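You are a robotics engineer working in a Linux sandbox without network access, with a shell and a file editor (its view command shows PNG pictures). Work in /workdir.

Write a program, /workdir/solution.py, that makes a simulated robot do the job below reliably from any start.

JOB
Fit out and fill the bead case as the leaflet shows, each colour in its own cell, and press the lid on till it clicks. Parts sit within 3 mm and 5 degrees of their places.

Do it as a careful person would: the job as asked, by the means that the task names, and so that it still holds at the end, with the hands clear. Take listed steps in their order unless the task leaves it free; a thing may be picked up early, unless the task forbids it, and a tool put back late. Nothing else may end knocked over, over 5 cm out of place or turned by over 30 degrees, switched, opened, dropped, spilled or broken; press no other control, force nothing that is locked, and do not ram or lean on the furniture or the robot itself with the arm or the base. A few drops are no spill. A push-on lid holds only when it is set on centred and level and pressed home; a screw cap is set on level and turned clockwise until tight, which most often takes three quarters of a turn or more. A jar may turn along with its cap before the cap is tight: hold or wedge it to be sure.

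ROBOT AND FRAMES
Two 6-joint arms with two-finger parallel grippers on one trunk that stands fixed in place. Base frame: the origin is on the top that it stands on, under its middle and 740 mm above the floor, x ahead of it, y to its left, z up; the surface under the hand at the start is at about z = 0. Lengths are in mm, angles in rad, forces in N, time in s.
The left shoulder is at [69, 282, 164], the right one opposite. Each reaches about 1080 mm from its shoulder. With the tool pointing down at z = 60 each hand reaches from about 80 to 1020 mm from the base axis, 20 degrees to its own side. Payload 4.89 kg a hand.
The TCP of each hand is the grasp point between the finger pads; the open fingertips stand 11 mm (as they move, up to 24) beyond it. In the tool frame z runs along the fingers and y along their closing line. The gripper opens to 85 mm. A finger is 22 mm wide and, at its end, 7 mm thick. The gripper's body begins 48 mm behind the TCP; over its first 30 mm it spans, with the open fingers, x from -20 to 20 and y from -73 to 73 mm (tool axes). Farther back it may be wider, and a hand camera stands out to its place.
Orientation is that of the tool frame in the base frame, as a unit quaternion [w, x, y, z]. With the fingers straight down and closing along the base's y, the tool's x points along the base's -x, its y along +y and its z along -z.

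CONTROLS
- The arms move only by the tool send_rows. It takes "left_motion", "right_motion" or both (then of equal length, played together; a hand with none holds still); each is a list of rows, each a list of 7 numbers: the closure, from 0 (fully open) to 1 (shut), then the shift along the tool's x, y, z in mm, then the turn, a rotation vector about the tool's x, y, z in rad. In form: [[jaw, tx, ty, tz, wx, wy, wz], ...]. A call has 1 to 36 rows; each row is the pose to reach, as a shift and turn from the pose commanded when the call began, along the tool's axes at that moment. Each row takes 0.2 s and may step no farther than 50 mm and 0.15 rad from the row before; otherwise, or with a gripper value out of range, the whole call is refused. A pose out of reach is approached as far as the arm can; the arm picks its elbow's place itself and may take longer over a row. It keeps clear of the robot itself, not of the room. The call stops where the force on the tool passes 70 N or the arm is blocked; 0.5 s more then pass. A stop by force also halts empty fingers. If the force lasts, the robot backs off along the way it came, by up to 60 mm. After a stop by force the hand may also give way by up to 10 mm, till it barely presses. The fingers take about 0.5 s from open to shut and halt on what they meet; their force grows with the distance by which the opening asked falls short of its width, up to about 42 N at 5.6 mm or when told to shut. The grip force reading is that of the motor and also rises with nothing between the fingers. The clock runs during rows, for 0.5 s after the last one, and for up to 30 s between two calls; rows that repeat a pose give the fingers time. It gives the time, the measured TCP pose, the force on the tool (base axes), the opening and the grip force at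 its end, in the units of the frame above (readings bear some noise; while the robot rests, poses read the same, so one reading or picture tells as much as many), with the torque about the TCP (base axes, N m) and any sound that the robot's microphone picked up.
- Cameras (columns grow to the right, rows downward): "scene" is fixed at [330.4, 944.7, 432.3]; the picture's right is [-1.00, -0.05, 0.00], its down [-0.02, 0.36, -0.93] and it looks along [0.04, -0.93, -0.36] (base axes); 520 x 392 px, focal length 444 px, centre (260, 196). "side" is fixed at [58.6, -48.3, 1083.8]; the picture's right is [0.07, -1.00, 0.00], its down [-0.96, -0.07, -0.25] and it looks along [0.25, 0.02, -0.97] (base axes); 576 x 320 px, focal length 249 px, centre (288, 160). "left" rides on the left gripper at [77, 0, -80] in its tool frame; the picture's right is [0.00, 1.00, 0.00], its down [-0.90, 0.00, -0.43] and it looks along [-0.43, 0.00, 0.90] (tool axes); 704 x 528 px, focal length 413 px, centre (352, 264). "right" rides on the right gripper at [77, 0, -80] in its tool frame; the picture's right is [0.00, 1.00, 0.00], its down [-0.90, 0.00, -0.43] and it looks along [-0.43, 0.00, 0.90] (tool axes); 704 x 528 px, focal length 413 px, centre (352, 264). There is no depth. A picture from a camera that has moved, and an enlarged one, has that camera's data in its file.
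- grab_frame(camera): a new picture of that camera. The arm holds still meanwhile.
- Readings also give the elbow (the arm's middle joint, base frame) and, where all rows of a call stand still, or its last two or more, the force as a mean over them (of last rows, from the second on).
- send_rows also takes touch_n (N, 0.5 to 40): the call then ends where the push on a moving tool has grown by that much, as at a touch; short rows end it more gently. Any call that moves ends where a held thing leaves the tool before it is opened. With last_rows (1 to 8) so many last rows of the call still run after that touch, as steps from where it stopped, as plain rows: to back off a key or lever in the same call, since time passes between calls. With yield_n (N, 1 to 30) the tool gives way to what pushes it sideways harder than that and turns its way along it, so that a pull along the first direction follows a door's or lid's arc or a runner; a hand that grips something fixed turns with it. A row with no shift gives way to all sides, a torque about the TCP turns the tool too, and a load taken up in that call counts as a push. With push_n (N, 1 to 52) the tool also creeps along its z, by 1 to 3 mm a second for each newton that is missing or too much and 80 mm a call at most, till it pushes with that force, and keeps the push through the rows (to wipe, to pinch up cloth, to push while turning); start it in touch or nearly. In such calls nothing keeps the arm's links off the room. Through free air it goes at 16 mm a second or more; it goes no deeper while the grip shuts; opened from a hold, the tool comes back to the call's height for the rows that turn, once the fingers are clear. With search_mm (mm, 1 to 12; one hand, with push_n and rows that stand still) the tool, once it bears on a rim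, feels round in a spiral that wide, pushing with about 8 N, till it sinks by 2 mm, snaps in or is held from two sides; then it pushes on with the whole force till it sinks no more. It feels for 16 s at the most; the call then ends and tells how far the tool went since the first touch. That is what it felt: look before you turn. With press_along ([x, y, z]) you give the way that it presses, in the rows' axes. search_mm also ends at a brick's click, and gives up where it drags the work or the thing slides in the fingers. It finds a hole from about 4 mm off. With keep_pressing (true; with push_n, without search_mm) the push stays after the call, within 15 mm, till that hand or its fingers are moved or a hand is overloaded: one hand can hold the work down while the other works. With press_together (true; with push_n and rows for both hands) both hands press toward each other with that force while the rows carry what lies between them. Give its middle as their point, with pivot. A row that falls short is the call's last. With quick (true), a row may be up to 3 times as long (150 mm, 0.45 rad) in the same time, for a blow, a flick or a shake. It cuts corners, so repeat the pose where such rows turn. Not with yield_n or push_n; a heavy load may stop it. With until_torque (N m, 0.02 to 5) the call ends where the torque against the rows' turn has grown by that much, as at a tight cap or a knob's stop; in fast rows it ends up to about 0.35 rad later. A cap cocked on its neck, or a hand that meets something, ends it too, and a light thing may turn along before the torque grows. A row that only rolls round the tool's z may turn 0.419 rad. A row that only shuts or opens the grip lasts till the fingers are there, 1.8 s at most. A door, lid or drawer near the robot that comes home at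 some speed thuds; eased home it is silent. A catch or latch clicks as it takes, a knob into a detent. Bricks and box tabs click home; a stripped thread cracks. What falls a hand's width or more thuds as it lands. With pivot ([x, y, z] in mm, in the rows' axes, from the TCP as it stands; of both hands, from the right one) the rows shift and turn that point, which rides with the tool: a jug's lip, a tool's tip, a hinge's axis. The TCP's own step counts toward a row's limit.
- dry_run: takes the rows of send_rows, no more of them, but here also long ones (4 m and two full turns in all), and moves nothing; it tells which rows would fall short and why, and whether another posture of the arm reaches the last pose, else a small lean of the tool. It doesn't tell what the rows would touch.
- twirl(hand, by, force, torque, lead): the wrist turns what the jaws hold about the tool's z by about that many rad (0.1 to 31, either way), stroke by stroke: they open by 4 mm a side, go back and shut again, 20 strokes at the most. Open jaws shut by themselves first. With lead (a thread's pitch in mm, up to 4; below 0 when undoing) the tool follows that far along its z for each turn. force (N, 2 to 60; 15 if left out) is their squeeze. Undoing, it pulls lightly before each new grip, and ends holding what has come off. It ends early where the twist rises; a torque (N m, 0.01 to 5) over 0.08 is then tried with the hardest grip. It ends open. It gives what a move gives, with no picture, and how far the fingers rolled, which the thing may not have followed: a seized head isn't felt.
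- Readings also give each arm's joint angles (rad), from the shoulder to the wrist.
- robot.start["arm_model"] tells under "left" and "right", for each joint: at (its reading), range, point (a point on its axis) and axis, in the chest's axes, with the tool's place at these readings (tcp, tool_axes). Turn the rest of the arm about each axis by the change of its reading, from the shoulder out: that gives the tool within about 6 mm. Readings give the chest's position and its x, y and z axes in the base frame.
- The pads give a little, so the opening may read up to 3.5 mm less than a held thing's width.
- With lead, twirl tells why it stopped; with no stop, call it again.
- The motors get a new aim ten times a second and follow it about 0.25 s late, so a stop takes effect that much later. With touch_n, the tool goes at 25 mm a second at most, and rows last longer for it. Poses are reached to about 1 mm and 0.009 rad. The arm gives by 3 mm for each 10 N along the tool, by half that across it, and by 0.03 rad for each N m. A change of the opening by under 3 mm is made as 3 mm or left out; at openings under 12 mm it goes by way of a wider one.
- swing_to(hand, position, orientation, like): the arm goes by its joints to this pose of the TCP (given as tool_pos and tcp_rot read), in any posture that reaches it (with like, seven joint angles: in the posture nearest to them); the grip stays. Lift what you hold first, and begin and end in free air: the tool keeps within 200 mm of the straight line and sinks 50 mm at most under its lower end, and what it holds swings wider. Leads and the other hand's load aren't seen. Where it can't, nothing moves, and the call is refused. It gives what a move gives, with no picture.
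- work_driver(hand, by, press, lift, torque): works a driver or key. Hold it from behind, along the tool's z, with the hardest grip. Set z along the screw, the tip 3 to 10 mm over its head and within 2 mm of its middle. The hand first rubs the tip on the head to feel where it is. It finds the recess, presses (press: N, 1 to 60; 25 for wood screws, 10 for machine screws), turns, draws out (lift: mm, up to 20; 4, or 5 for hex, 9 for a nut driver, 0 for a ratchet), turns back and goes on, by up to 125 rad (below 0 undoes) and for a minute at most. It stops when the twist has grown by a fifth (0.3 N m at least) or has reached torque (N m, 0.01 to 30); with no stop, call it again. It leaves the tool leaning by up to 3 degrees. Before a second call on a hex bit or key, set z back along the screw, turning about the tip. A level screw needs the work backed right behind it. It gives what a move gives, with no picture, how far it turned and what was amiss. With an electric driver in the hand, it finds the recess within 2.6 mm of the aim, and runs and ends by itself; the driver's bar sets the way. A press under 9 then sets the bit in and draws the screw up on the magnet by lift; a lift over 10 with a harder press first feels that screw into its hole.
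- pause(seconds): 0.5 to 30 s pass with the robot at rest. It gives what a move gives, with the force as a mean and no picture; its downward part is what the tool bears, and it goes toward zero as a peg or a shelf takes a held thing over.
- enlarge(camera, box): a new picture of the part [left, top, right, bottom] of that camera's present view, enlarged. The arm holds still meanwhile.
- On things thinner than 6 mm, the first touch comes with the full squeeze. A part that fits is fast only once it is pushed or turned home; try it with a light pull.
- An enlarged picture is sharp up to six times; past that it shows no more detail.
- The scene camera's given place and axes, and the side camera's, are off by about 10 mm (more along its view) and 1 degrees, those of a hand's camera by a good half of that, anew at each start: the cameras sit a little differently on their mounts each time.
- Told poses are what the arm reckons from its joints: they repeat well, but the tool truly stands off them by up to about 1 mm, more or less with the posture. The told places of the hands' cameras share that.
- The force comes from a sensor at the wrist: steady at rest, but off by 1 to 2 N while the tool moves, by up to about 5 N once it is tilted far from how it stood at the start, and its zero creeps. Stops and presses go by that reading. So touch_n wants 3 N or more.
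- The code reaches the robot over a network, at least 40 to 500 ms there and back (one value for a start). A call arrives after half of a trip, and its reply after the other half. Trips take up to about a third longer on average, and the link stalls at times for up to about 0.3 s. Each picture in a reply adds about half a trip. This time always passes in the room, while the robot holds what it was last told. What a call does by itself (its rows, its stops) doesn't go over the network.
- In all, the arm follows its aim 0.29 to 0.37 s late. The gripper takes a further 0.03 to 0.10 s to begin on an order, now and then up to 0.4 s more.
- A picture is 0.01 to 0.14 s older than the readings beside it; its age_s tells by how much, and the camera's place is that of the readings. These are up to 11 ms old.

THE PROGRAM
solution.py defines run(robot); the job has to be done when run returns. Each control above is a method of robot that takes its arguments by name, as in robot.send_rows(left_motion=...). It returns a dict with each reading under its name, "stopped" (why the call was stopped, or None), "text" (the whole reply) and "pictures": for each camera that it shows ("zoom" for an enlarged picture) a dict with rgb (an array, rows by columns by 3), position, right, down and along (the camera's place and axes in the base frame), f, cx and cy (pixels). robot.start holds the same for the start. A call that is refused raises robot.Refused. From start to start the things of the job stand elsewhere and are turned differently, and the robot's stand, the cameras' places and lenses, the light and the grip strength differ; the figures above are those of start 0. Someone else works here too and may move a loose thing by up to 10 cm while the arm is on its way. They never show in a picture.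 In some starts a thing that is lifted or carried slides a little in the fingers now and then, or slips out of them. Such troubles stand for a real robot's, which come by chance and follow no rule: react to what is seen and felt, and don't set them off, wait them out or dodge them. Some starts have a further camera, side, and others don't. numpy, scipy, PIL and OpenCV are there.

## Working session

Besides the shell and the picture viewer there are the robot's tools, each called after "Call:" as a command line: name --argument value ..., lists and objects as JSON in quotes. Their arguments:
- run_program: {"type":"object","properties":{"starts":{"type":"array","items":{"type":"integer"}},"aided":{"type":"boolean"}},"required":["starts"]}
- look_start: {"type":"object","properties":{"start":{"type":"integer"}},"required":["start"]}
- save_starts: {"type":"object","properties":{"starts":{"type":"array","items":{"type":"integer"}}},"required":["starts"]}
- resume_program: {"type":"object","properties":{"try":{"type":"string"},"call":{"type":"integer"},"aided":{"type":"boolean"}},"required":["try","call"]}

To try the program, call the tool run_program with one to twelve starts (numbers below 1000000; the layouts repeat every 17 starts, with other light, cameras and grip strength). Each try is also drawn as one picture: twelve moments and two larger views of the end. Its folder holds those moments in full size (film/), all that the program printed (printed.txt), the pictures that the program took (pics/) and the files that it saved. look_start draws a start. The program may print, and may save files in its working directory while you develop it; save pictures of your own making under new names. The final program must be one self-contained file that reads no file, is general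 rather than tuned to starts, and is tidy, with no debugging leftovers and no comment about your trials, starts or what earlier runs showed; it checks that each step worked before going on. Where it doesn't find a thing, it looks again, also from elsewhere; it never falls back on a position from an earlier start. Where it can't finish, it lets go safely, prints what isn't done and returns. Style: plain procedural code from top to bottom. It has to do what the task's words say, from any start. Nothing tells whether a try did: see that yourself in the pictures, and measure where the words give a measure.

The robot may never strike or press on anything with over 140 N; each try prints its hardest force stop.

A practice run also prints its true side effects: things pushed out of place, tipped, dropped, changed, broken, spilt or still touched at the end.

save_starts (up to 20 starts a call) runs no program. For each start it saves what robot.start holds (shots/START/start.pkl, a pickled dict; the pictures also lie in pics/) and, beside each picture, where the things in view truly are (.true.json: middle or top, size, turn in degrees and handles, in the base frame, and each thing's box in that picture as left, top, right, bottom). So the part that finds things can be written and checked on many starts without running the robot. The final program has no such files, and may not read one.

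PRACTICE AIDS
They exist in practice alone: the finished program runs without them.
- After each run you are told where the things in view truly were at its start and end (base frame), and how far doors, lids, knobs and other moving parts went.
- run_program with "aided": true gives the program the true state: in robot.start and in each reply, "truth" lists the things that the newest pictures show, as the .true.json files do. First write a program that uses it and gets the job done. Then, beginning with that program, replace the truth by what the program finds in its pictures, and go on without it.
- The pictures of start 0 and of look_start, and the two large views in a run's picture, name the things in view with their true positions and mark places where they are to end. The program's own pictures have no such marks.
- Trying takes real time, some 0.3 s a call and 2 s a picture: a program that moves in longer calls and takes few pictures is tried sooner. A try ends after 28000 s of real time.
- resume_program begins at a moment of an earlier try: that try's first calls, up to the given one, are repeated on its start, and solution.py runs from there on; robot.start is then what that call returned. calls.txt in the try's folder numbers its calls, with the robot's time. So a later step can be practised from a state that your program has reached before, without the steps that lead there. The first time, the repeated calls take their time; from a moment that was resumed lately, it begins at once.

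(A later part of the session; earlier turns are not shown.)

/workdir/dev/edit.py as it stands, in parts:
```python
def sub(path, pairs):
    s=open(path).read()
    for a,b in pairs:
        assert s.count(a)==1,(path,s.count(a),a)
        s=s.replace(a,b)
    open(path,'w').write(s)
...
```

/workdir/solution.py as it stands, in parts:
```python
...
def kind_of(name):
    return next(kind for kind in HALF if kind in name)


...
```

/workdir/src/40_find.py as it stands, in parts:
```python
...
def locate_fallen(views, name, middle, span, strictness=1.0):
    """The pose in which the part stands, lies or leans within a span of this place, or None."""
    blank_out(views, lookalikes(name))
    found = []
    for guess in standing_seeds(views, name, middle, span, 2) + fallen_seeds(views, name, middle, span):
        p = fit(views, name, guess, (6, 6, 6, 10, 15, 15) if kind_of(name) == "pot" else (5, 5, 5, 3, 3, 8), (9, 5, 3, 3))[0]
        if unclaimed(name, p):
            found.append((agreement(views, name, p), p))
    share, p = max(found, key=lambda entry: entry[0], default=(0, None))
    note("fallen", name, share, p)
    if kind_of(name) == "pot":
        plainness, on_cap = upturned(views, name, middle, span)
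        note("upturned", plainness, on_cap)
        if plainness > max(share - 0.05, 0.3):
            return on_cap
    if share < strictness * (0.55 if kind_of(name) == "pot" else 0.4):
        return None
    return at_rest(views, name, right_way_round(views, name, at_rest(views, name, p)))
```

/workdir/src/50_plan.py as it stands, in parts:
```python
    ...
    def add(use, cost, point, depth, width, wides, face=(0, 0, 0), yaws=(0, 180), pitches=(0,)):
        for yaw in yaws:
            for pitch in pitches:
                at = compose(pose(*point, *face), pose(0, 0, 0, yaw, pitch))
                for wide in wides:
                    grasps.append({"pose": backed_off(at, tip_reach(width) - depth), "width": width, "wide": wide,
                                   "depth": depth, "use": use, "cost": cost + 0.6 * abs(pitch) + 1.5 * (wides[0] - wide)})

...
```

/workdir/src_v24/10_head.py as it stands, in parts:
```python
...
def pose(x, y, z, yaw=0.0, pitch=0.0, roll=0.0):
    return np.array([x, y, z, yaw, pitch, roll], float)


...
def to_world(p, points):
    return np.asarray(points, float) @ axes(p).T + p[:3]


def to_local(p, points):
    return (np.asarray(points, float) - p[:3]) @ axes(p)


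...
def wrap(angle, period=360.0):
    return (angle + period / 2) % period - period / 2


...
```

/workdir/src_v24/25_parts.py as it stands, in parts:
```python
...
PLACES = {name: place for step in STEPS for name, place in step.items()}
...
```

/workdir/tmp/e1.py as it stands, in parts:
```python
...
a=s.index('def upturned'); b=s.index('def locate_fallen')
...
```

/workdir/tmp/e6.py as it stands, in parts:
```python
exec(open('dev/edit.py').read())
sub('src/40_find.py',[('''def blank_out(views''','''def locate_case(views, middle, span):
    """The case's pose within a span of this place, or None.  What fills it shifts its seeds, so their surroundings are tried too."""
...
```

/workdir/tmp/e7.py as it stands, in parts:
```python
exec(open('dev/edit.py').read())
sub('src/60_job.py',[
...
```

View /workdir/tmp/a.png

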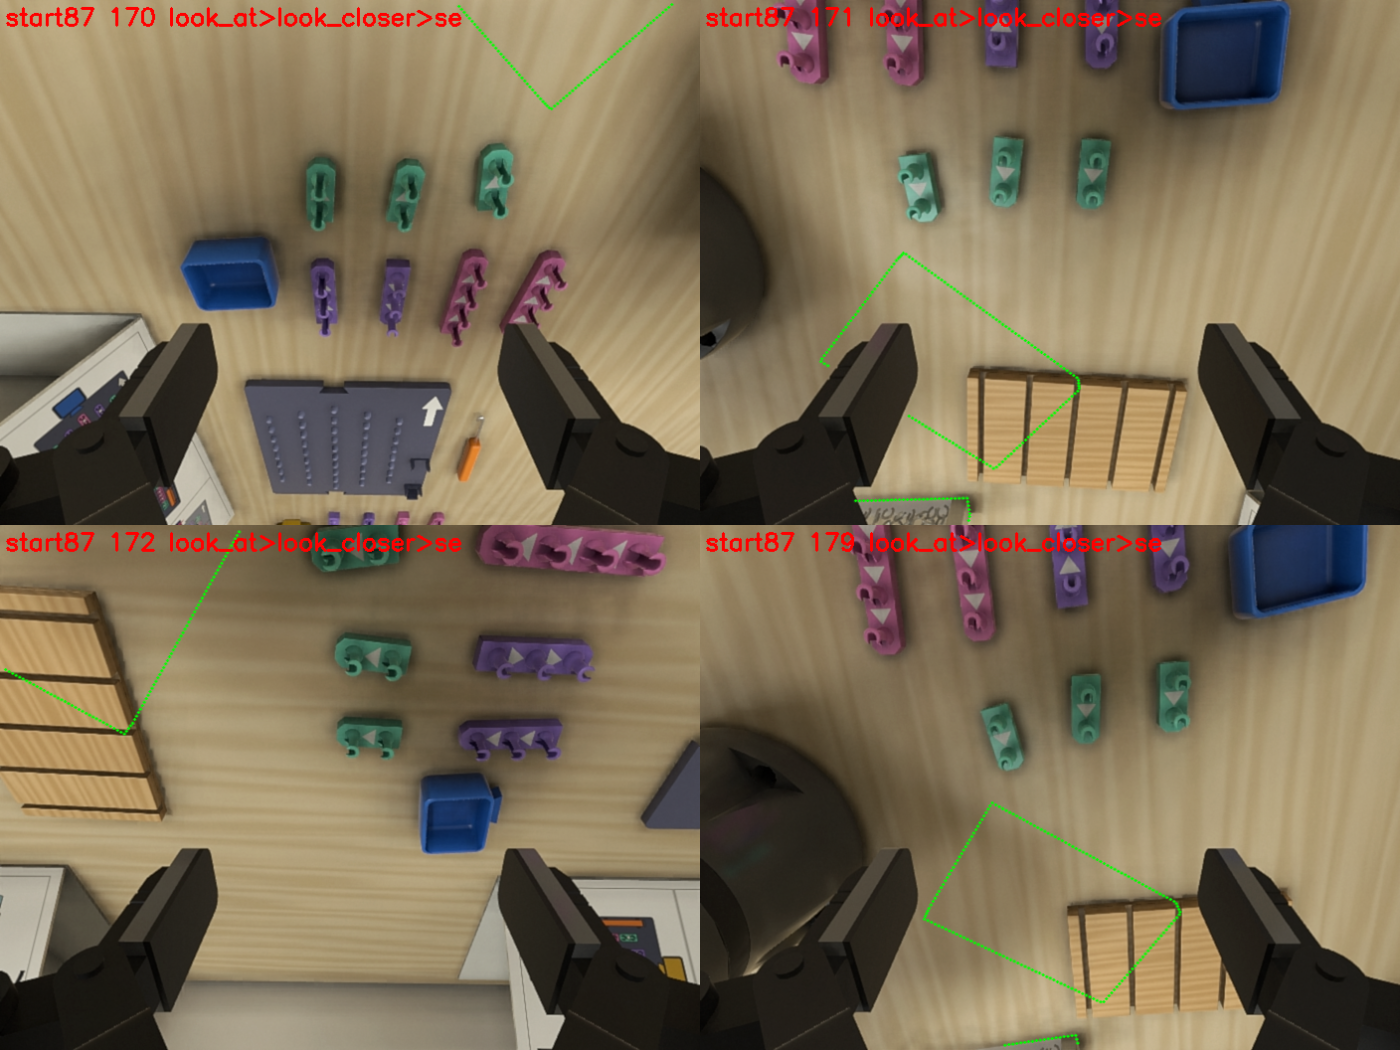

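```bash
cd /workdir; cp -r src src_v25; python - <<'E'
exec(open('dev/edit.py').read())
sub('src/40_find.py',[("""    if share < strictness * (0.55 if kind_of(name) == "pot" else 0.4):
        return None
""","""    # Toward the table's sides lie other people's things, so a match there has to be closer.
    if p is None or share < strictness * ((0.6 if kind_of(name) == "pot" else 0.4) + 0.15 * (abs(p[1]) > 420)):
        return None
""")])
E
cat dev/final.py; python dev/final.py; wc solution.py; sed -n 1,200p solution.py
```

```text
import glob,re,ast
src=''.join(open(f).read() for f in sorted(glob.glob('/workdir/src/[1-8]*.py')))
tree=ast.parse(src); lines=src.split('\n'); drop=set()
def dev(n): return isinstance(n,ast.Expr) and isinstance(n.value,ast.Call) and getattr(n.value.func,'id','') in('note','trace','keep')
for n in ast.walk(tree):
    if dev(n) or (isinstance(n,ast.If) and all(dev(b) for b in n.body) and not n.orelse): drop|=set(range(n.lineno-1,n.end_lineno))
out='\n'.join(l for i,l in enumerate(lines) if i not in drop).replace(' as refusal:',':')
assert not re.search(r'\b(note|trace|keep|off_truth|off_place)\(',out)
open('/workdir/solution.py','w').write(out); compile(out,'s','exec')
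names=[n.name for n in ast.parse(out).body if isinstance(n,ast.FunctionDef)]+[t.id for n in ast.parse(out).body if isinstance(n,ast.Assign) for x in n.targets for t in ast.walk(x) if isinstance(t,ast.Name)]
print('unused',[n for n in names if len(re.findall(r'\b'+n+r'\b',out))<2], len(out.split('\n')),'lines; longest',max(map(len,out.split('\n'))))
unused [] 1905 lines; longest 133
 1904 12510 90970 solution.py
"""Fit out and fill the bead case as its leaflet shows, then press the lid on.

Lengths are in mm.  A hand's pose is [x, y, z, yaw, pitch, roll] with the angles in degrees;
at zero angles the fingers point down and close along y.  A thing's pose has the same form.
The case's own x runs along it to the right and its y from the label to the ribbed back wall.
"""
from functools import lru_cache
from itertools import islice

import cv2
import numpy as np
from scipy.optimize import least_squares
from scipy.spatial.transform import Rotation

HANDS = ("left", "right")
SIDE = {"left": 1, "right": -1}
OTHER = {"left": "right", "right": "left"}
DOWN = np.diag([-1.0, 1.0, -1.0])
UP = np.array([0.0, 0.0, 1.0, 0.0, 0.0, 0.0])

state = {}


# ---------------------------------------------------------------- geometry

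def pose(x, y, z, yaw=0.0, pitch=0.0, roll=0.0):
    return np.array([x, y, z, yaw, pitch, roll], float)


def axes(p):
    a, b, c = np.radians(p[3:6])
    ca, sa, cb, sb, cc, sc = np.cos(a), np.sin(a), np.cos(b), np.sin(b), np.cos(c), np.sin(c)
    return np.array([[ca * cb, ca * sb * sc - sa * cc, ca * sb * cc + sa * sc],
                     [sa * cb, sa * sb * sc + ca * cc, sa * sb * cc - ca * sc],
                     [-sb, cb * sc, cb * cc]])


def pose_of(position, matrix):
    pitch = np.arctan2(-matrix[2, 0], np.hypot(matrix[0, 0], matrix[1, 0]))
    angles = [np.arctan2(matrix[1, 0], matrix[0, 0]), pitch, np.arctan2(matrix[2, 1], matrix[2, 2])]
    if np.cos(pitch) < 1e-6:
        angles = [np.arctan2(-matrix[0, 1], matrix[1, 1]), pitch, 0.0]
    return np.r_[position, np.degrees(angles)]


def to_world(p, points):
    return np.asarray(points, float) @ axes(p).T + p[:3]


def to_local(p, points):
    return (np.asarray(points, float) - p[:3]) @ axes(p)


def compose(a, b):
    return pose_of(to_world(a, b[:3]), axes(a) @ axes(b))


def inverse(p):
    return pose_of(-p[:3] @ axes(p), axes(p).T)


def wrap(angle, period=360.0):
    return (angle + period / 2) % period - period / 2


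def apart(a, b):
    return float(np.hypot(a[0] - b[0], a[1] - b[1]))


def tilt(p):
    return np.degrees(np.arccos(np.clip(axes(p)[2, 2], -1, 1)))


def backed_off(p, distance):
    return np.r_[to_world(p, [0, 0, distance]), p[3:]]


def tip_reach(opening):
    """How far the fingertips stand beyond the TCP at this opening."""
    return np.interp(opening, [0, 17, 34, 47, 59, 72, 85], [23.8, 24.0, 23.1, 21.5, 19.0, 15.5, 11.0])


# ---------------------------------------------------------------- reach

# Spheres that enclose a hand, in the axes of its pose: x, y, z, radius.
HAND_SPHERES = np.array([[0, 44, 0, 17], [0, -44, 0, 17], [0, 54, 45, 25], [0, -54, 45, 25], [0, 0, 90, 53],
                         [0, 0, 130, 53], [0, 0, 180, 42], [0, 0, 242, 53], [-82, 0, 102, 22]], float)
LEAFLET_TOP, LEAFLET_HALF = 250.0, 212.0
MAST = [([33, 0, 0], [-2, 0, 78], 33), ([4, 0, 100], [-104, 0, 500], 15)]


def arm_posture(hand, p):
    """Inverse kinematics of the elbow-up arm: its joint angles and joint places, or None."""
    side, turn = SIDE[hand], axes(p)
    base = np.array([60.0, 420.0 * side, 164.0])
    wrist = p[:3] + 242 * turn[:, 2]
    span = apart(wrist, base)
    if span < 140:
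        return None
    heading = np.arctan2(wrist[1] - base[1], wrist[0] - base[0]) + side * np.arcsin(134 / span)
    ahead = np.array([np.cos(heading), np.sin(heading), 0])
    across = np.array([-ahead[1], ahead[0], 0])
    link = np.cross(across, turn[:, 2])
    bend = np.linalg.norm(link)
    if bend < 0.3:
        return None
    link /= bend
    middle = wrist - 100 * link
    inner = middle + 127 * side * across
    out, rise = (inner - base) @ ahead, inner[2] - base[2]
    cos_elbow = (out ** 2 + rise ** 2 - 425 ** 2 - 392 ** 2) / (2 * 425 * 392)
    if abs(cos_elbow) > 0.98:
        return None
    elbow = np.arccos(cos_elbow)
    shoulder = np.arctan2(out, rise) - np.arctan2(392 * np.sin(elbow), 425 + 392 * cos_elbow)
    nod = shoulder + elbow + np.arctan2(link[2], link @ ahead)
    spin = np.arctan2(np.cross(link, turn[:, 0]) @ turn[:, 2], link @ turn[:, 0])
    if elbow > 2.84 or shoulder < -1.6 or not -1.1 < nod < 4.7 or abs(spin) > 3.0:
        return None
    inward = -side * across
    upper = 425 * (np.sin(shoulder) * ahead + [0, 0, np.cos(shoulder)])
    links = [(base * [1, 1, 0], base + [0, 0, 8], 95), (base, base + 139 * inward, 85),
             (base + 138 * inward, base + 138 * inward + upper, 55)]
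    return {"yaw": np.degrees(heading + spin), "wrist": [middle, inner], "links": links}


def distance_to_segment(points, a, b):
    a, b = np.asarray(a, float), np.asarray(b, float)
    share = np.clip((points - a) @ (b - a) / max((b - a) @ (b - a), 1e-9), 0, 1)
    return np.linalg.norm(points - a - share[:, None] * (b - a), axis=1)


def spheres_of(hand, p, width=85):
    """The middles and the radii of spheres that enclose the hand, open this wide, and what it holds."""
    spheres = np.vstack([HAND_SPHERES, state["load"][hand]])
    spheres[:2, 1] *= (width + 30) / 115
    return to_world(p, spheres[:, :3]), spheres[:, 3]


def clearance(hand, p):
    """The least gap between the hand and the robot's own body, with the other arm parked."""
    arm = arm_posture(hand, p)
    if arm is None:
        return -100.0
    points, radii = spheres_of(hand, p)
    points, radii = np.vstack([points, arm["wrist"]]), np.r_[radii, 53, 53]
    links = arm["links"] + PARKED_LINKS[OTHER[hand]] + MAST + state["shun"][hand]
    return float(min((distance_to_segment(points, a, b) - radius - radii).min() for a, b, radius in links))


def leaflet_gaps(points):
    """How far each point lies from the leaflet, which leans back at the table's far side, its neighbours and the wall."""
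    (foot, middle), (x, y, z) = state["leaflet"], np.moveaxis(points, -1, 0)
    beside = np.minimum(np.abs(y - middle) - LEAFLET_HALF - 8, 480 - np.abs(y))
    return np.minimum(np.maximum.reduce([(foot - x) * 0.8 + z * 0.6, z - LEAFLET_TOP, beside]), foot + 190 - x)


def room(hand, p, width=85):
    """The least gap between the hand and the leaflets."""
    points, radii = spheres_of(hand, p, width)
    return float((leaflet_gaps(points) - radii).min())


def lowest(hand, p):
    """The height of the lowest point of the hand and of what it holds, should that sag in the fingers."""
    points, radii = spheres_of(hand, p)
    radii[len(HAND_SPHERES):] += state["sag"][hand]
    return float(min((points[:, 2] - radii).min(), to_world(p, [0, 0, -19])[2] - 10))


def parked(hand):
    return pose(400, 480 * SIDE[hand], 340)


PARKED_LINKS = {hand: arm_posture(hand, parked(hand))["links"] for hand in HANDS}


def unwound(hand, p):
    """The same pose with the yaw counted the way the wrist has to turn to it."""
    arm = arm_posture(hand, p)
    p = np.array(p, float)
    if arm is not None:
        p[3] = arm["yaw"] + wrap(p[3] - arm["yaw"])
    return p


def steps(start, poses, stride=40.0):
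    """Poses along the way, close enough together to be rows."""
    out = []
    for goal in poses:
        change = goal - start
        count = int(max(np.linalg.norm(change[:3]) / stride, np.abs(change[3:]).sum() / 7.5)) + 1
        out += [start + change * (i + 1) / count for i in range(count)]
        start = goal
    return out


def routes(hand, start, goal):
    """Ways to the goal that go no lower than their lower end, the plainest of the clear ones first."""
    level = max(start[2], goal[2])
```

Call:
run_program --starts '[101,102,103,104,105,106]' --aided false

```text
start 101: the program ran to its end; ended at 1018 s after 656 calls; force stops 0; side effects: none; picture: runs/032_start101/film.png
truly, at the start (base frame, mm): bead case middle [269.0, -17.0, 26.0], turned -88.0 degrees; long divider middle [430.0, 257.0, 19.0], turned -86.0 degrees; long divider middle [397.0, 255.0, 19.0], turned -86.0 degrees; short divider middle [298.0, 247.0, 19.0], turned -86.0 degrees; short divider middle [331.0, 250.0, 19.0], turned -86.0 degrees; short divider middle [364.0, 252.0, 19.0], turned -86.0 degrees; bead pot middle [66.0, 101.0, 21.0], turned -75.0 degrees; bead pot middle [269.0, -229.0, 21.0], turned -88.0 degrees; bead pot middle [310.0, 347.0, 21.0], turned 49.0 degrees; bead pot middle [91.0, -274.0, 21.0], turned 6.0 degrees; bead pot middle [234.0, 345.0, 21.0], turned -76.0 degrees; bead pot middle [421.0, -71.0, 21.0], turned 4.0 degrees; bead pot middle [507.0, 290.0, 21.0], turned 69.0 degrees; bead pot middle [131.0, -146.0, 21.0], turned 168.0 degrees; clip box middle [159.0, 203.0, 20.0], turned 120.0 degrees; case lid middle [428.0, -338.0, 19.0], turned -93.0 degrees
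truly, at the end (base frame, mm): bead case middle [270.0, -18.0, 26.0], turned -88.0 degrees; long divider middle [288.0, -18.0, 19.0], turned -88.0 degrees; long divider middle [237.0, -20.0, 19.0], turned -88.0 degrees; short divider middle [285.0, -63.0, 19.0], turned 2.0 degrees; short divider middle [284.0, -18.0, 19.0], turned 2.0 degrees; short divider middle [282.0, 27.0, 19.0], turned 2.0 degrees; bead pot middle [311.0, 50.0, 25.0], turned -164.0 degrees; bead pot middle [312.0, 4.0, 25.0], turned -32.0 degrees; bead pot middle [314.0, -40.0, 25.0], turned -9.0 degrees; bead pot middle [316.0, -85.0, 25.0], turned 68.0 degrees; bead pot middle [259.0, 50.0, 25.0], turned -133.0 degrees; bead pot middle [261.0, 3.0, 25.0], turned 71.0 degrees; bead pot middle [262.0, -41.0, 25.0], turned 27.0 degrees; bead pot middle [264.0, -87.0, 25.0], turned -129.0 degrees; clip box middle [216.0, -20.0, 24.0], turned 92.0 degrees; case lid middle [271.0, -18.0, 63.0], turned -88.0 degrees
The case is filled and its lid is on.

start 102: the program ran to its end; ended at 1045 s after 778 calls; force stops 0; side effects: none; picture: runs/032_start102/film.png
truly, at the start (base frame, mm): bead case middle [312.0, 92.0, 26.0], turned -90.0 degrees; long divider middle [466.0, 330.0, 19.0], turned -84.0 degrees; long divider middle [433.0, 327.0, 19.0], turned -84.0 degrees; short divider middle [334.0, 315.0, 19.0], turned -84.0 degrees; short divider middle [367.0, 319.0, 19.0], turned -84.0 degrees; short divider middle [400.0, 323.0, 19.0], turned -84.0 degrees; bead pot middle [243.0, -83.0, 21.0], turned -36.0 degrees; bead pot middle [438.0, 51.0, 21.0], turned -8.0 degrees; bead pot middle [113.0, 104.0, 21.0], turned -166.0 degrees; bead pot middle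 [125.0, -151.0, 21.0], turned 176.0 degrees; bead pot middle [208.0, 402.0, 21.0], turned 128.0 degrees; bead pot middle [163.0, -10.0, 21.0], turned -161.0 degrees; bead pot middle [464.0, -30.0, 21.0], turned 177.0 degrees; bead pot middle [160.0, 319.0, 21.0], turned -61.0 degrees; clip box middle [164.0, 248.0, 20.0], turned -15.0 degrees; case lid middle [393.0, -203.0, 19.0], turned -77.0 degrees
truly, at the end (base frame, mm): bead case middle [312.0, 89.0, 26.0], turned -90.0 degrees; long divider middle [329.0, 89.0, 19.0], turned -90.0 degrees; long divider middle [278.0, 89.0, 19.0], turned -90.0 degrees; short divider middle [325.0, 44.0, 19.0], turned 0.0 degrees; short divider middle [325.0, 89.0, 19.0], turned 0.0 degrees; short divider middle [325.0, 134.0, 19.0], turned 0.0 degrees; bead pot middle [354.0, 156.0, 25.0], turned -97.0 degrees; bead pot middle [354.0, 112.0, 25.0], turned -58.0 degrees; bead pot middle [355.0, 67.0, 25.0], turned 133.0 degrees; bead pot middle [354.0, 21.0, 25.0], turned -124.0 degrees; bead pot middle [304.0, 158.0, 25.0], turned 68.0 degrees; bead pot middle [304.0, 111.0, 25.0], turned 140.0 degrees; bead pot middle [304.0, 67.0, 25.0], turned 118.0 degrees; bead pot middle [304.0, 22.0, 25.0], turned -121.0 degrees; clip box middle [257.0, 89.0, 24.0], turned -90.0 degrees; case lid middle [312.0, 89.0, 63.0], turned -90.0 degrees
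The case is filled and its lid is on.

start 103: the program ran to its end; ended at 1137 s after 760 calls; force stops 0; side effects: none; picture: runs/032_start103/film.png
truly, at the start (base frame, mm): bead case middle [370.0, 51.0, 26.0], turned -84.0 degrees; long divider middle [451.0, 260.0, 19.0], turned -105.0 degrees; long divider middle [419.0, 268.0, 19.0], turned -105.0 degrees; short divider middle [323.0, 294.0, 19.0], turned -105.0 degrees; short divider middle [355.0, 286.0, 19.0], turned -105.0 degrees; short divider middle [387.0, 277.0, 19.0], turned -105.0 degrees; bead pot middle [161.0, -278.0, 21.0], turned -66.0 degrees; bead pot middle [494.0, -28.0, 21.0], turned 143.0 degrees; bead pot middle [359.0, 391.0, 21.0], turned -81.0 degrees; bead pot middle [229.0, -288.0, 21.0], turned -134.0 degrees; bead pot middle [249.0, 62.0, 21.0], turned 125.0 degrees; bead pot middle [226.0, -56.0, 21.0], turned 163.0 degrees; bead pot middle [234.0, 261.0, 21.0], turned 98.0 degrees; bead pot middle [227.0, 368.0, 21.0], turned 18.0 degrees; clip box middle [134.0, 207.0, 20.0], turned -52.0 degrees; case lid middle [418.0, -183.0, 19.0], turned -100.0 degrees
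truly, at the end (base frame, mm): bead case middle [367.0, 49.0, 26.0], turned -84.0 degrees; long divider middle [385.0, 51.0, 19.0], turned -84.0 degrees; long divider middle [334.0, 45.0, 19.0], turned -84.0 degrees; short divider middle [386.0, 5.0, 19.0], turned 6.0 degrees; short divider middle [381.0, 50.0, 19.0], turned 6.0 degrees; short divider middle [376.0, 95.0, 19.0], turned 6.0 degrees; bead pot middle [402.0, 121.0, 25.0], turned 17.0 degrees; bead pot middle [407.0, 76.0, 25.0], turned 74.0 degrees; bead pot middle [412.0, 32.0, 25.0], turned -140.0 degrees; bead pot middle [417.0, -14.0, 25.0], turned -73.0 degrees; bead pot middle [352.0, 116.0, 25.0], turned 61.0 degrees; bead pot middle [356.0, 70.0, 25.0], turned 110.0 degrees; bead pot middle [362.0, 25.0, 25.0], turned 43.0 degrees; bead pot middle [367.0, -18.0, 25.0], turned -22.0 degrees; clip box middle [313.0, 43.0, 24.0], turned -84.0 degrees; case lid middle [368.0, 49.0, 63.0], turned -84.0 degrees
The case is filled and its lid is on.

start 104: the program ran to its end; ended at 827 s after 650 calls; force stops 0; side effects: none; picture: runs/032_start104/film.png
truly, at the start (base frame, mm): bead case middle [302.0, 44.0, 26.0], turned -86.0 degrees; long divider middle [405.0, 282.0, 19.0], turned -93.0 degrees; long divider middle [372.0, 284.0, 19.0], turned -93.0 degrees; short divider middle [273.0, 288.0, 19.0], turned -93.0 degrees; short divider middle [306.0, 287.0, 19.0], turned -93.0 degrees; short divider middle [339.0, 285.0, 19.0], turned -93.0 degrees; bead pot middle [65.0, -209.0, 21.0], turned 81.0 degrees; bead pot middle [418.0, -19.0, 21.0], turned 86.0 degrees; bead pot middle [151.0, 315.0, 21.0], turned -163.0 degrees; bead pot middle [82.0,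 -270.0, 21.0], turned -3.0 degrees; bead pot middle [182.0, 102.0, 21.0], turned 113.0 degrees; bead pot middle [52.0, 164.0, 21.0], turned 68.0 degrees; bead pot middle [100.0, -36.0, 21.0], turned 113.0 degrees; bead pot middle [118.0, 100.0, 21.0], turned 153.0 degrees; clip box middle [174.0, 195.0, 20.0], turned -176.0 degrees; case lid middle [337.0, -186.0, 19.0], turned -98.0 degrees
truly, at the end (base frame, mm): bead case middle [304.0, 44.0, 26.0], turned -86.0 degrees; long divider middle [322.0, 45.0, 19.0], turned -86.0 degrees; long divider middle [271.0, 41.0, 19.0], turned -86.0 degrees; short divider middle [322.0, 0.0, 19.0], turned 4.0 degrees; short divider middle [318.0, 44.0, 19.0], turned 4.0 degrees; short divider middle [315.0, 89.0, 19.0], turned 4.0 degrees; bead pot middle [343.0, 113.0, 25.0], turned 147.0 degrees; bead pot middle [347.0, 69.0, 25.0], turned 34.0 degrees; bead pot middle [350.0, 24.0, 25.0], turned 128.0 degrees; bead pot middle [352.0, -21.0, 25.0], turned 60.0 degrees; bead pot middle [292.0, 111.0, 25.0], turned 56.0 degrees; bead pot middle [295.0, 66.0, 25.0], turned 12.0 degrees; bead pot middle [298.0, 21.0, 25.0], turned 86.0 degrees; bead pot middle [301.0, -24.0, 25.0], turned 97.0 degrees; clip box middle [251.0, 40.0, 24.0], turned 94.0 degrees; case lid middle [305.0, 44.0, 63.0], turned -86.0 degrees
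The case is filled and its lid is on.

start 105: the program ran to its end; ended at 878 s after 671 calls; force stops 0; side effects: none; picture: runs/032_start105/film.png
truly, at the start (base frame, mm): bead case middle [347.0, -24.0, 26.0], turned 83.0 degrees; long divider middle [439.0, 236.0, 19.0], turned -114.0 degrees; long divider middle [409.0, 250.0, 19.0], turned -114.0 degrees; short divider middle [319.0, 290.0, 19.0], turned -114.0 degrees; short divider middle [349.0, 277.0, 19.0], turned -114.0 degrees; short divider middle [379.0, 263.0, 19.0], turned -114.0 degrees; bead pot middle [470.0, -123.0, 21.0], turned 92.0 degrees; bead pot middle [131.0, 47.0, 21.0], turned 26.0 degrees; bead pot middle [147.0, 303.0, 21.0], turned 97.0 degrees; bead pot middle [473.0, -11.0, 21.0], turned 91.0 degrees; bead pot middle [136.0, 135.0, 21.0], turned -152.0 degrees; bead pot middle [216.0, -308.0, 21.0], turned 152.0 degrees; bead pot middle [204.0, 28.0, 21.0], turned 81.0 degrees; bead pot middle [208.0, 279.0, 21.0], turned 2.0 degrees; clip box middle [150.0, -95.0, 20.0], turned 75.0 degrees; case lid middle [388.0, -324.0, 19.0], turned -90.0 degrees
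truly, at the end (base frame, mm): bead case middle [349.0, -26.0, 26.0], turned 83.0 degrees; long divider middle [332.0, -25.0, 19.0], turned -97.0 degrees; long divider middle [383.0, -31.0, 19.0], turned -97.0 degrees; short divider middle [342.0, 19.0, 19.0], turned 173.0 degrees; short divider middle [336.0, -25.0, 19.0], turned 173.0 degrees; short divider middle [331.0, -69.0, 19.0], turned 173.0 degrees; bead pot middle [299.0, -88.0, 25.0], turned 140.0 degrees; bead pot middle [305.0, -43.0, 25.0], turned 76.0 degrees; bead pot middle [310.0, 1.0, 25.0], turned 27.0 degrees; bead pot middle [315.0, 46.0, 25.0], turned 27.0 degrees; bead pot middle [349.0, -95.0, 25.0], turned 140.0 degrees; bead pot middle [354.0, -49.0, 25.0], turned -172.0 degrees; bead pot middle [360.0, -5.0, 25.0], turned 134.0 degrees; bead pot middle [364.0, 39.0, 25.0], turned -64.0 degrees; clip box middle [403.0, -33.0, 24.0], turned 83.0 degrees; case lid middle [349.0, -26.0, 63.0], turned -97.0 degrees
The case is filled and its lid is on.

start 106: the program ran to its end; ended at 946 s after 640 calls; force stops 0; side effects: none; picture: runs/032_start106/film.png
truly, at the start (base frame, mm): bead case middle [333.0, 83.0, 26.0], turned -90.0 degrees; long divider middle [464.0, 296.0, 19.0], turned -93.0 degrees; long divider middle [431.0, 297.0, 19.0], turned -93.0 degrees; short divider middle [332.0, 302.0, 19.0], turned -93.0 degrees; short divider middle [365.0, 301.0, 19.0], turned -93.0 degrees; short divider middle [398.0, 299.0, 19.0], turned -93.0 degrees; bead pot middle [137.0, -170.0, 21.0], turned 153.0 degrees; bead pot middle [175.0, -6.0, 21.0], turned 62.0 degrees; bead pot middle [213.0, 344.0, 21.0], turned 119.0 degrees; bead pot middle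 [104.0, -83.0, 21.0], turned -30.0 degrees; bead pot middle [200.0, 193.0, 21.0], turned 140.0 degrees; bead pot middle [227.0, -146.0, 21.0], turned -106.0 degrees; bead pot middle [454.0, 128.0, 21.0], turned 114.0 degrees; bead pot middle [490.0, 443.0, 21.0], turned 132.0 degrees; clip box middle [109.0, 119.0, 20.0], turned 90.0 degrees; case lid middle [408.0, -131.0, 19.0], turned -91.0 degrees
truly, at the end (base frame, mm): bead case middle [335.0, 82.0, 26.0], turned -91.0 degrees; long divider middle [352.0, 81.0, 19.0], turned -91.0 degrees; long divider middle [301.0, 82.0, 19.0], turned -91.0 degrees; short divider middle [348.0, 36.0, 19.0], turned -1.0 degrees; short divider middle [348.0, 81.0, 19.0], turned -1.0 degrees; short divider middle [349.0, 126.0, 19.0], turned -1.0 degrees; bead pot middle [379.0, 149.0, 25.0], turned -147.0 degrees; bead pot middle [378.0, 104.0, 25.0], turned 1.0 degrees; bead pot middle [377.0, 59.0, 25.0], turned 43.0 degrees; bead pot middle [377.0, 14.0, 25.0], turned 33.0 degrees; bead pot middle [329.0, 151.0, 25.0], turned 71.0 degrees; bead pot middle [328.0, 104.0, 25.0], turned -43.0 degrees; bead pot middle [326.0, 60.0, 25.0], turned 52.0 degrees; bead pot middle [325.0, 14.0, 25.0], turned 41.0 degrees; clip box middle [282.0, 82.0, 24.0], turned 89.0 degrees; case lid middle [335.0, 82.0, 63.0], turned -91.0 degrees
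The case is filled and its lid is on.
```

```bash
cd /workdir; cat dev/endcheck.py; cat src/25_parts.py
```

```text
exec(open('dev/lib.py').read())
def score(case,parts):
    """parts: list of (name,x,y) in true order"""
    best=None
    for dy in np.arange(-.5,.51,.1):
        c=pose(case[0],case[1],26,case[2]+dy); c[:3]=to_world(c,[0,.5,0]); out={}
        for kind,x,y in parts:
            l=to_local(c,[x,y,0])[:2]; n=min((n for n in PLACES if kind_of(n)==kind),key=lambda n:np.linalg.norm(PLACES[n][:2]-l)); out[n]=l-PLACES[n][:2]
        cost=sum(np.sum(v[0]**2) for n,v in out.items() if 'short' in n)+sum((out[n][1]-np.mean([out[m][1] for m in out if 'short' in m]))**2 for n in out if 'short' in n)*.2+dy*dy
        if best is None or cost<best[0]: best=(cost,out)
    return best[1]
if __name__=='__main__':
  for r in sys.argv[1:]:
    L=load(r); t=L[-1]['truth']; t=t['things'] if isinstance(t,dict) else t
    c=[x for x in t if x['name']=='bead case'][0]
    parts=[({'bead pot':'pot','case lid':'lid'}.get(x['name'],x['name']),*x['centre'][:2]) for x in t if x['name'] in('bead pot','case lid','long divider','short divider','clip box')]
    out=score([*c['centre'][:2],c['yaw']],parts)
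    print(r[5:],len(out),' '.join('%s:%.1f'%(n[:3],np.linalg.norm(v)) for n,v in out.items()))


# ---------------------------------------------------------------- the parts

def block(x, y, low, high, corner=0.0, centre=(0, 0)):
    """The corners of an upright block with these half sizes, rounded as seen from above."""
    turns = np.radians([0, 30, 60, 90] if corner else [0])
    ring = [(sx * (x - corner + corner * np.cos(t)), sy * (y - corner + corner * np.sin(t)))
            for sx in (-1, 1) for sy in (-1, 1) for t in turns]
    return np.array([[u + centre[0], v + centre[1], z] for u, v in ring for z in (low, high)], float)


def drum(radius, low, high):
    turns = np.linspace(0, 2 * np.pi, 48, endpoint=False)
    return np.array([[radius * np.cos(t), radius * np.sin(t), z] for t in turns for z in (low, high)])


# Half sizes.  A part's pose is that of its middle, with its x along it and its z up when it stands.
HALF = {"case": (93, 71, 26), "long divider": (89.5, 1.5, 15), "short divider": (54, 1.5, 15),
        "pot": (17, 17, 21), "clip box": (83, 10, 20), "lid": (96.5, 74.5, 19), "rack": (48, 74, 6)}


def kind_of(name):
    return next(kind for kind in HALF if kind in name)


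def upper_face(p, solid):
    """The corners of the block's face that looks up in this pose."""
    up = axes(p)[2]
    axis = np.argmax(np.abs(up))
    heights = solid[:, axis] * np.sign(up[axis])
    return solid[heights > heights.max() - 0.01]


def shape_of(name, p, eye):
    """The coloured solids by which a part in this pose is recognised from a place given in its own axes."""
    kind = kind_of(name)
    x, y, z = HALF[kind]
    if kind == "case":
        body = np.vstack([block(x, y, -z, z - 1.2, 3), block(x - 0.9, y - 0.9, z - 0.2, z - 0.1, 2)])
        mouth = block(x - 3, y - 3, z - 0.8, z + 20)
        return [(name, body, z - 0.6, 1.2)] + ([("not rim", mouth, z - 0.8, 1.2)] if name == "case" else [])
    if kind == "rack":
        return [("rack", block(x, y, -z, z))]
    if kind == "pot":
        colour, cap = name.split()[0], np.vstack([drum(16.55, 9.6, 20.6), drum(16.1, 9.1, 21)])
        # When a pot has fallen over, its beads blur or hide the cap's lower rim.
        return [("shaded " + colour, cap, 21, 10) if tilt(p) > 45 else (colour, cap)]
    if kind == "lid":
        bar = np.vstack([block(41, 6.9, 12, 17), block(43, 5, 12, 17), block(41, 5, 10, 19)])
        return [("handle", bar)] + [("handle", block(5, 6, -8, 10, centre=(side * 37.5, 0)), -8, 1.2) for side in (-1, 1)]
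    if kind == "clip box":
        caps = [upper_face(p, block(6.5, y, -z, z, centre=(side * 76.5, 0))) for side in (-1, 1)]
        return [("white", block(x, y - 0.5, 0.5 - z, z - 0.5))] + [("bright", cap) for cap in caps]
    plate = np.vstack([block(x - 3, y, -z, z), block(x, y, 3 - z, z - 3)])
    long, standing = kind == "long divider", abs(axes(p)[2, 2]) > 0.9
    if standing and abs(eye[1]) < 6:
        return [("white", plate)] if long else [("grey", plate[plate[:, 2] > 0]), ("dark", plate, 3 - z, 1.2)]
    if standing:
        top = upper_face(p, block(x - 0.5, y, -z, z))
        return [("white", top)] if long else [("grey", top), ("dark", plate)]
    return [("white" if long else "grey", plate)]


def blocks_of(name):
    """The blocks that a part is made of: for each its middle and its half sizes."""
    kind = kind_of(name)
    if kind == "lid":
        return [((0, 0, -13.5), (96.5, 74.5, 5.5)), ((0, 0, 5), (43, 7, 14))]
    if kind != "case":
        return [((0, 0, 0), HALF[kind])]
    walls = [((91.5 * side, 0, 0), (1.5, 71, 26)) for side in (-1, 1)]
    walls += [((0, 69.5 * side, 0), (93, 1.5, 26)) for side in (-1, 1)]
    ribs = [((87 * side, y, -5.5), (3, 4.5, 16.5)) for side in (-1, 1) for y in (17, -34)]
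    ribs += [((x, 65, -5.5), (4.5, 3, 16.5)) for x in (-45, 0, 45)]
    return [((0, 0, -24), (93, 71, 2))] + walls + ribs


# The leaflet's steps, each with its parts and their places in the case's axes.
COLUMNS = (-67.7, -22.5, 22.5, 67.7)
STEPS = [
    {"long divider 1": pose(0, 16.9, -7), "long divider 2": pose(0, -34.1, -7)},
    {f"short divider {i + 1}": pose(x, 13.1, -7, 90) for i, x in enumerate((-45, 0, 45))},
    {colour + " pot": pose(x, 42.8, -1) for colour, x in zip(("red", "orange", "yellow", "green"), COLUMNS)},
    {colour + " pot": pose(x, -8.5, -1) for colour, x in zip(("teal", "blue", "purple", "pink"), COLUMNS)},
    {"clip box": pose(0, -54.6, -2)},
    {"lid": pose(0, 0, 37)}]
PLACES = {name: place for step in STEPS for name, place in step.items()}


def where(name):
    """A part's pose as last seen; what is in its place goes with the case."""
    if name in state["seated"]:
        return compose(state["things"]["case"], state["seated"][name])
    return state["things"].get(name)
```

```bash
cd /workdir; cat > dev/judge.py <<'E'
"""stdin: lines 'start; cx cy yaw; x y yaw (x5 dividers); x y (x8 pots); box x y yaw; lid x y yaw'"""
import sys
exec(open('dev/lib.py').read())
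COL="red orange yellow green teal blue purple pink".split()
for line in sys.stdin:
    if not line.strip(): continue
    s,*f=line.strip().split(';'); f=[[float(x) for x in a.split()] for a in f]
    c=pose(f[0][0],f[0][1],26,f[0][2]); c[:3]=to_world(c,[0,.5,0]); out=[]; ang=0
    kinds=['long divider']*2+['short divider']*3+[k+' pot' for k in COL]+['clip box','lid']; used=set()
    for k,v in zip(kinds,f[1:]):
        l=to_local(c,[v[0],v[1],0])[:2]; n=min((n for n in PLACES if k in n),key=lambda n:np.linalg.norm(PLACES[n][:2]-l)); used.add(n)
        out.append((n,np.linalg.norm(l-PLACES[n][:2])))
        if len(v)>2: ang=max(ang,abs(wrap(v[2]-c[3]-PLACES[n][3],360 if 'short' in n else 180)))
    w=max(out,key=lambda o:o[1]); print(s,len(used),'parts; worst %s %.1f mm; worst turn %.0f deg |'%(*w,ang),' '.join('%.1f'%o[1] for o in out))
E
python dev/judge.py <<'E'
101;270 -18 -88;288 -18 -88;237 -20 -88;285 -63 2;284 -18 2;282 27 2;311 50;312 4;314 -40;316 -85;259 50;261 3;262 -41;264 -87;216 -20 92;271 -18 -88
102;312 89 -90;329 89 -90;278 89 -90;325 44 0;325 89 0;325 134 0;354 156;354 112;355 67;354 21;304 158;304 111;304 67;304 22;257 89 -90;312 89 -90
103;367 49 -84;385 51 -84;334 45 -84;386 5 6;381 50 6;376 95 6;402 121;407 76;412 32;417 -14;352 116;356 70;362 25;367 -18;313 43 -84;368 49 -84
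104;304 44 -86;322 45 -86;271 41 -86;322 0 4;318 44 4;315 89 4;343 113;347 69;350 24;352 -21;292 111;295 66;298 21;301 -24;251 40 94;305 44 -86
105;349 -26 83;332 -25 -97;383 -31 -97;342 19 173;336 -25 173;331 -69 173;299 -88;305 -43;310 1;315 46;349 -95;354 -49;360 -5;364 39;403 -33 83;349 -26 -97
106;335 82 -91;352 81 -91;301 82 -91;348 36 -1;348 81 -1;349 126 -1;379 149;378 104;377 59;377 14;329 151;328 104;326 60;325 14;282 82 89;335 82 -91
E
grep -c "thud" runs/032_*/calls.txt; grep -c "left the tool" runs/032_*/calls.txt; grep -c "snap\|click" runs/032_*/calls.txt; head -c 1200 runs/032_start101/calls.txt
```

```text
101 15 parts; worst orange pot 2.1 mm; worst turn 0 deg | 0.9 1.0 0.5 0.6 0.4 1.2 2.1 1.0 0.9 0.9 1.2 0.8 1.1 0.1 0.5
102 15 parts; worst red pot 1.5 mm; worst turn 0 deg | 0.4 0.4 0.6 0.6 0.6 1.5 1.4 0.6 1.3 1.3 0.5 0.5 0.7 0.9 0.5
103 15 parts; worst pink pot 1.5 mm; worst turn 0 deg | 0.7 0.6 1.0 0.6 0.2 1.0 0.7 0.9 0.2 0.5 0.9 1.0 1.5 0.4 0.5
104 15 parts; worst red pot 1.6 mm; worst turn 0 deg | 0.7 0.8 1.3 1.0 1.0 1.6 1.5 1.4 0.5 0.7 0.6 0.4 0.3 1.0 0.5
105 15 parts; worst orange pot 1.7 mm; worst turn 0 deg | 1.2 1.1 1.7 0.8 1.0 1.2 1.7 1.4 0.9 0.9 0.4 0.5 1.7 0.5 0.5
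106 15 parts; worst clip box 1.4 mm; worst turn 0 deg | 0.8 0.7 0.8 1.0 0.8 0.5 0.7 0.9 0.5 1.4 0.9 0.7 0.9 1.4 0.5
runs/032_start101/calls.txt:0
runs/032_start102/calls.txt:0
runs/032_start103/calls.txt:0
runs/032_start104/calls.txt:0
runs/032_start105/calls.txt:0
runs/032_start106/calls.txt:0
runs/032_start101/calls.txt:0
runs/032_start102/calls.txt:0
runs/032_start103/calls.txt:0
runs/032_start104/calls.txt:0
runs/032_start105/calls.txt:0
runs/032_start106/calls.txt:0
runs/032_start101/calls.txt:0
runs/032_start102/calls.txt:0
runs/032_start103/calls.txt:0
runs/032_start104/calls.txt:0
runs/032_start105/calls.txt:0
runs/032_start106/calls.txt:0
1 1.4 s send_rows
2 2.9 s send_rows
3 3.3 s dry_run
4 6.7 s send_rows
5 6.9 s dry_run
6 9.8 s send_rows
7 10.2 s dry_run
8 11.7 s send_rows
9 12.0 s grab_frame
10 12.5 s dry_run
11 14.8 s send_rows
12 15.1 s grab_frame
13 15.6 s dry_run
14 18.3 s send_rows
15 18.6 s grab_frame
16 19.0 s dry_run
17 21.1 s send_rows
18 21.4 s grab_frame
19 21.9 s dry_run
20 24.4 s send_rows
21 24.7 s grab_frame
22 25.1 s dry_run
23 27.3 s send_rows
24 27.6 s grab_frame
25 28.1 s dry_run
26 30.9 s send_rows
27 31.2 s grab_frame
28 31.7 s dry_run
29 34.0 s send_rows
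30 34.2 s grab_frame
31 34.7 s dry_run
32 38.4 s send_rows
33 38.7 s grab_frame
34 39.1 s dry_run
35 42.5 s send_rows
36 42.8 s grab_frame
37 43.3 s dry_run
38 47.2 s send_rows
39 47.5 s grab_frame
40 47.9 s dry_run
41 53.1 s send_rows
42 55.1 s send_rows
43 55.4 s grab_frame
44 57.4 s send_rows
45 57.7 s dry_run
46 62.2 s send_rows
47 62.5 s dry_run
48 64.1 s send_rows
49 64.4 s grab_frame
50 64.9 s dry_run
51 67.2 s send_rows
52 67.5 s grab_frame
53 68.0 s dry_run
54 70.7 s send_rows
55 71.0 s grab_frame
56 71.4 s dry_run
57 73.6 s send_rows
58 73.9 s grab_frame
59 74.3 s dry_run
60 76.8 s send_rows
61 77.2 s grab_frame
62 77.6 s dry_run
```

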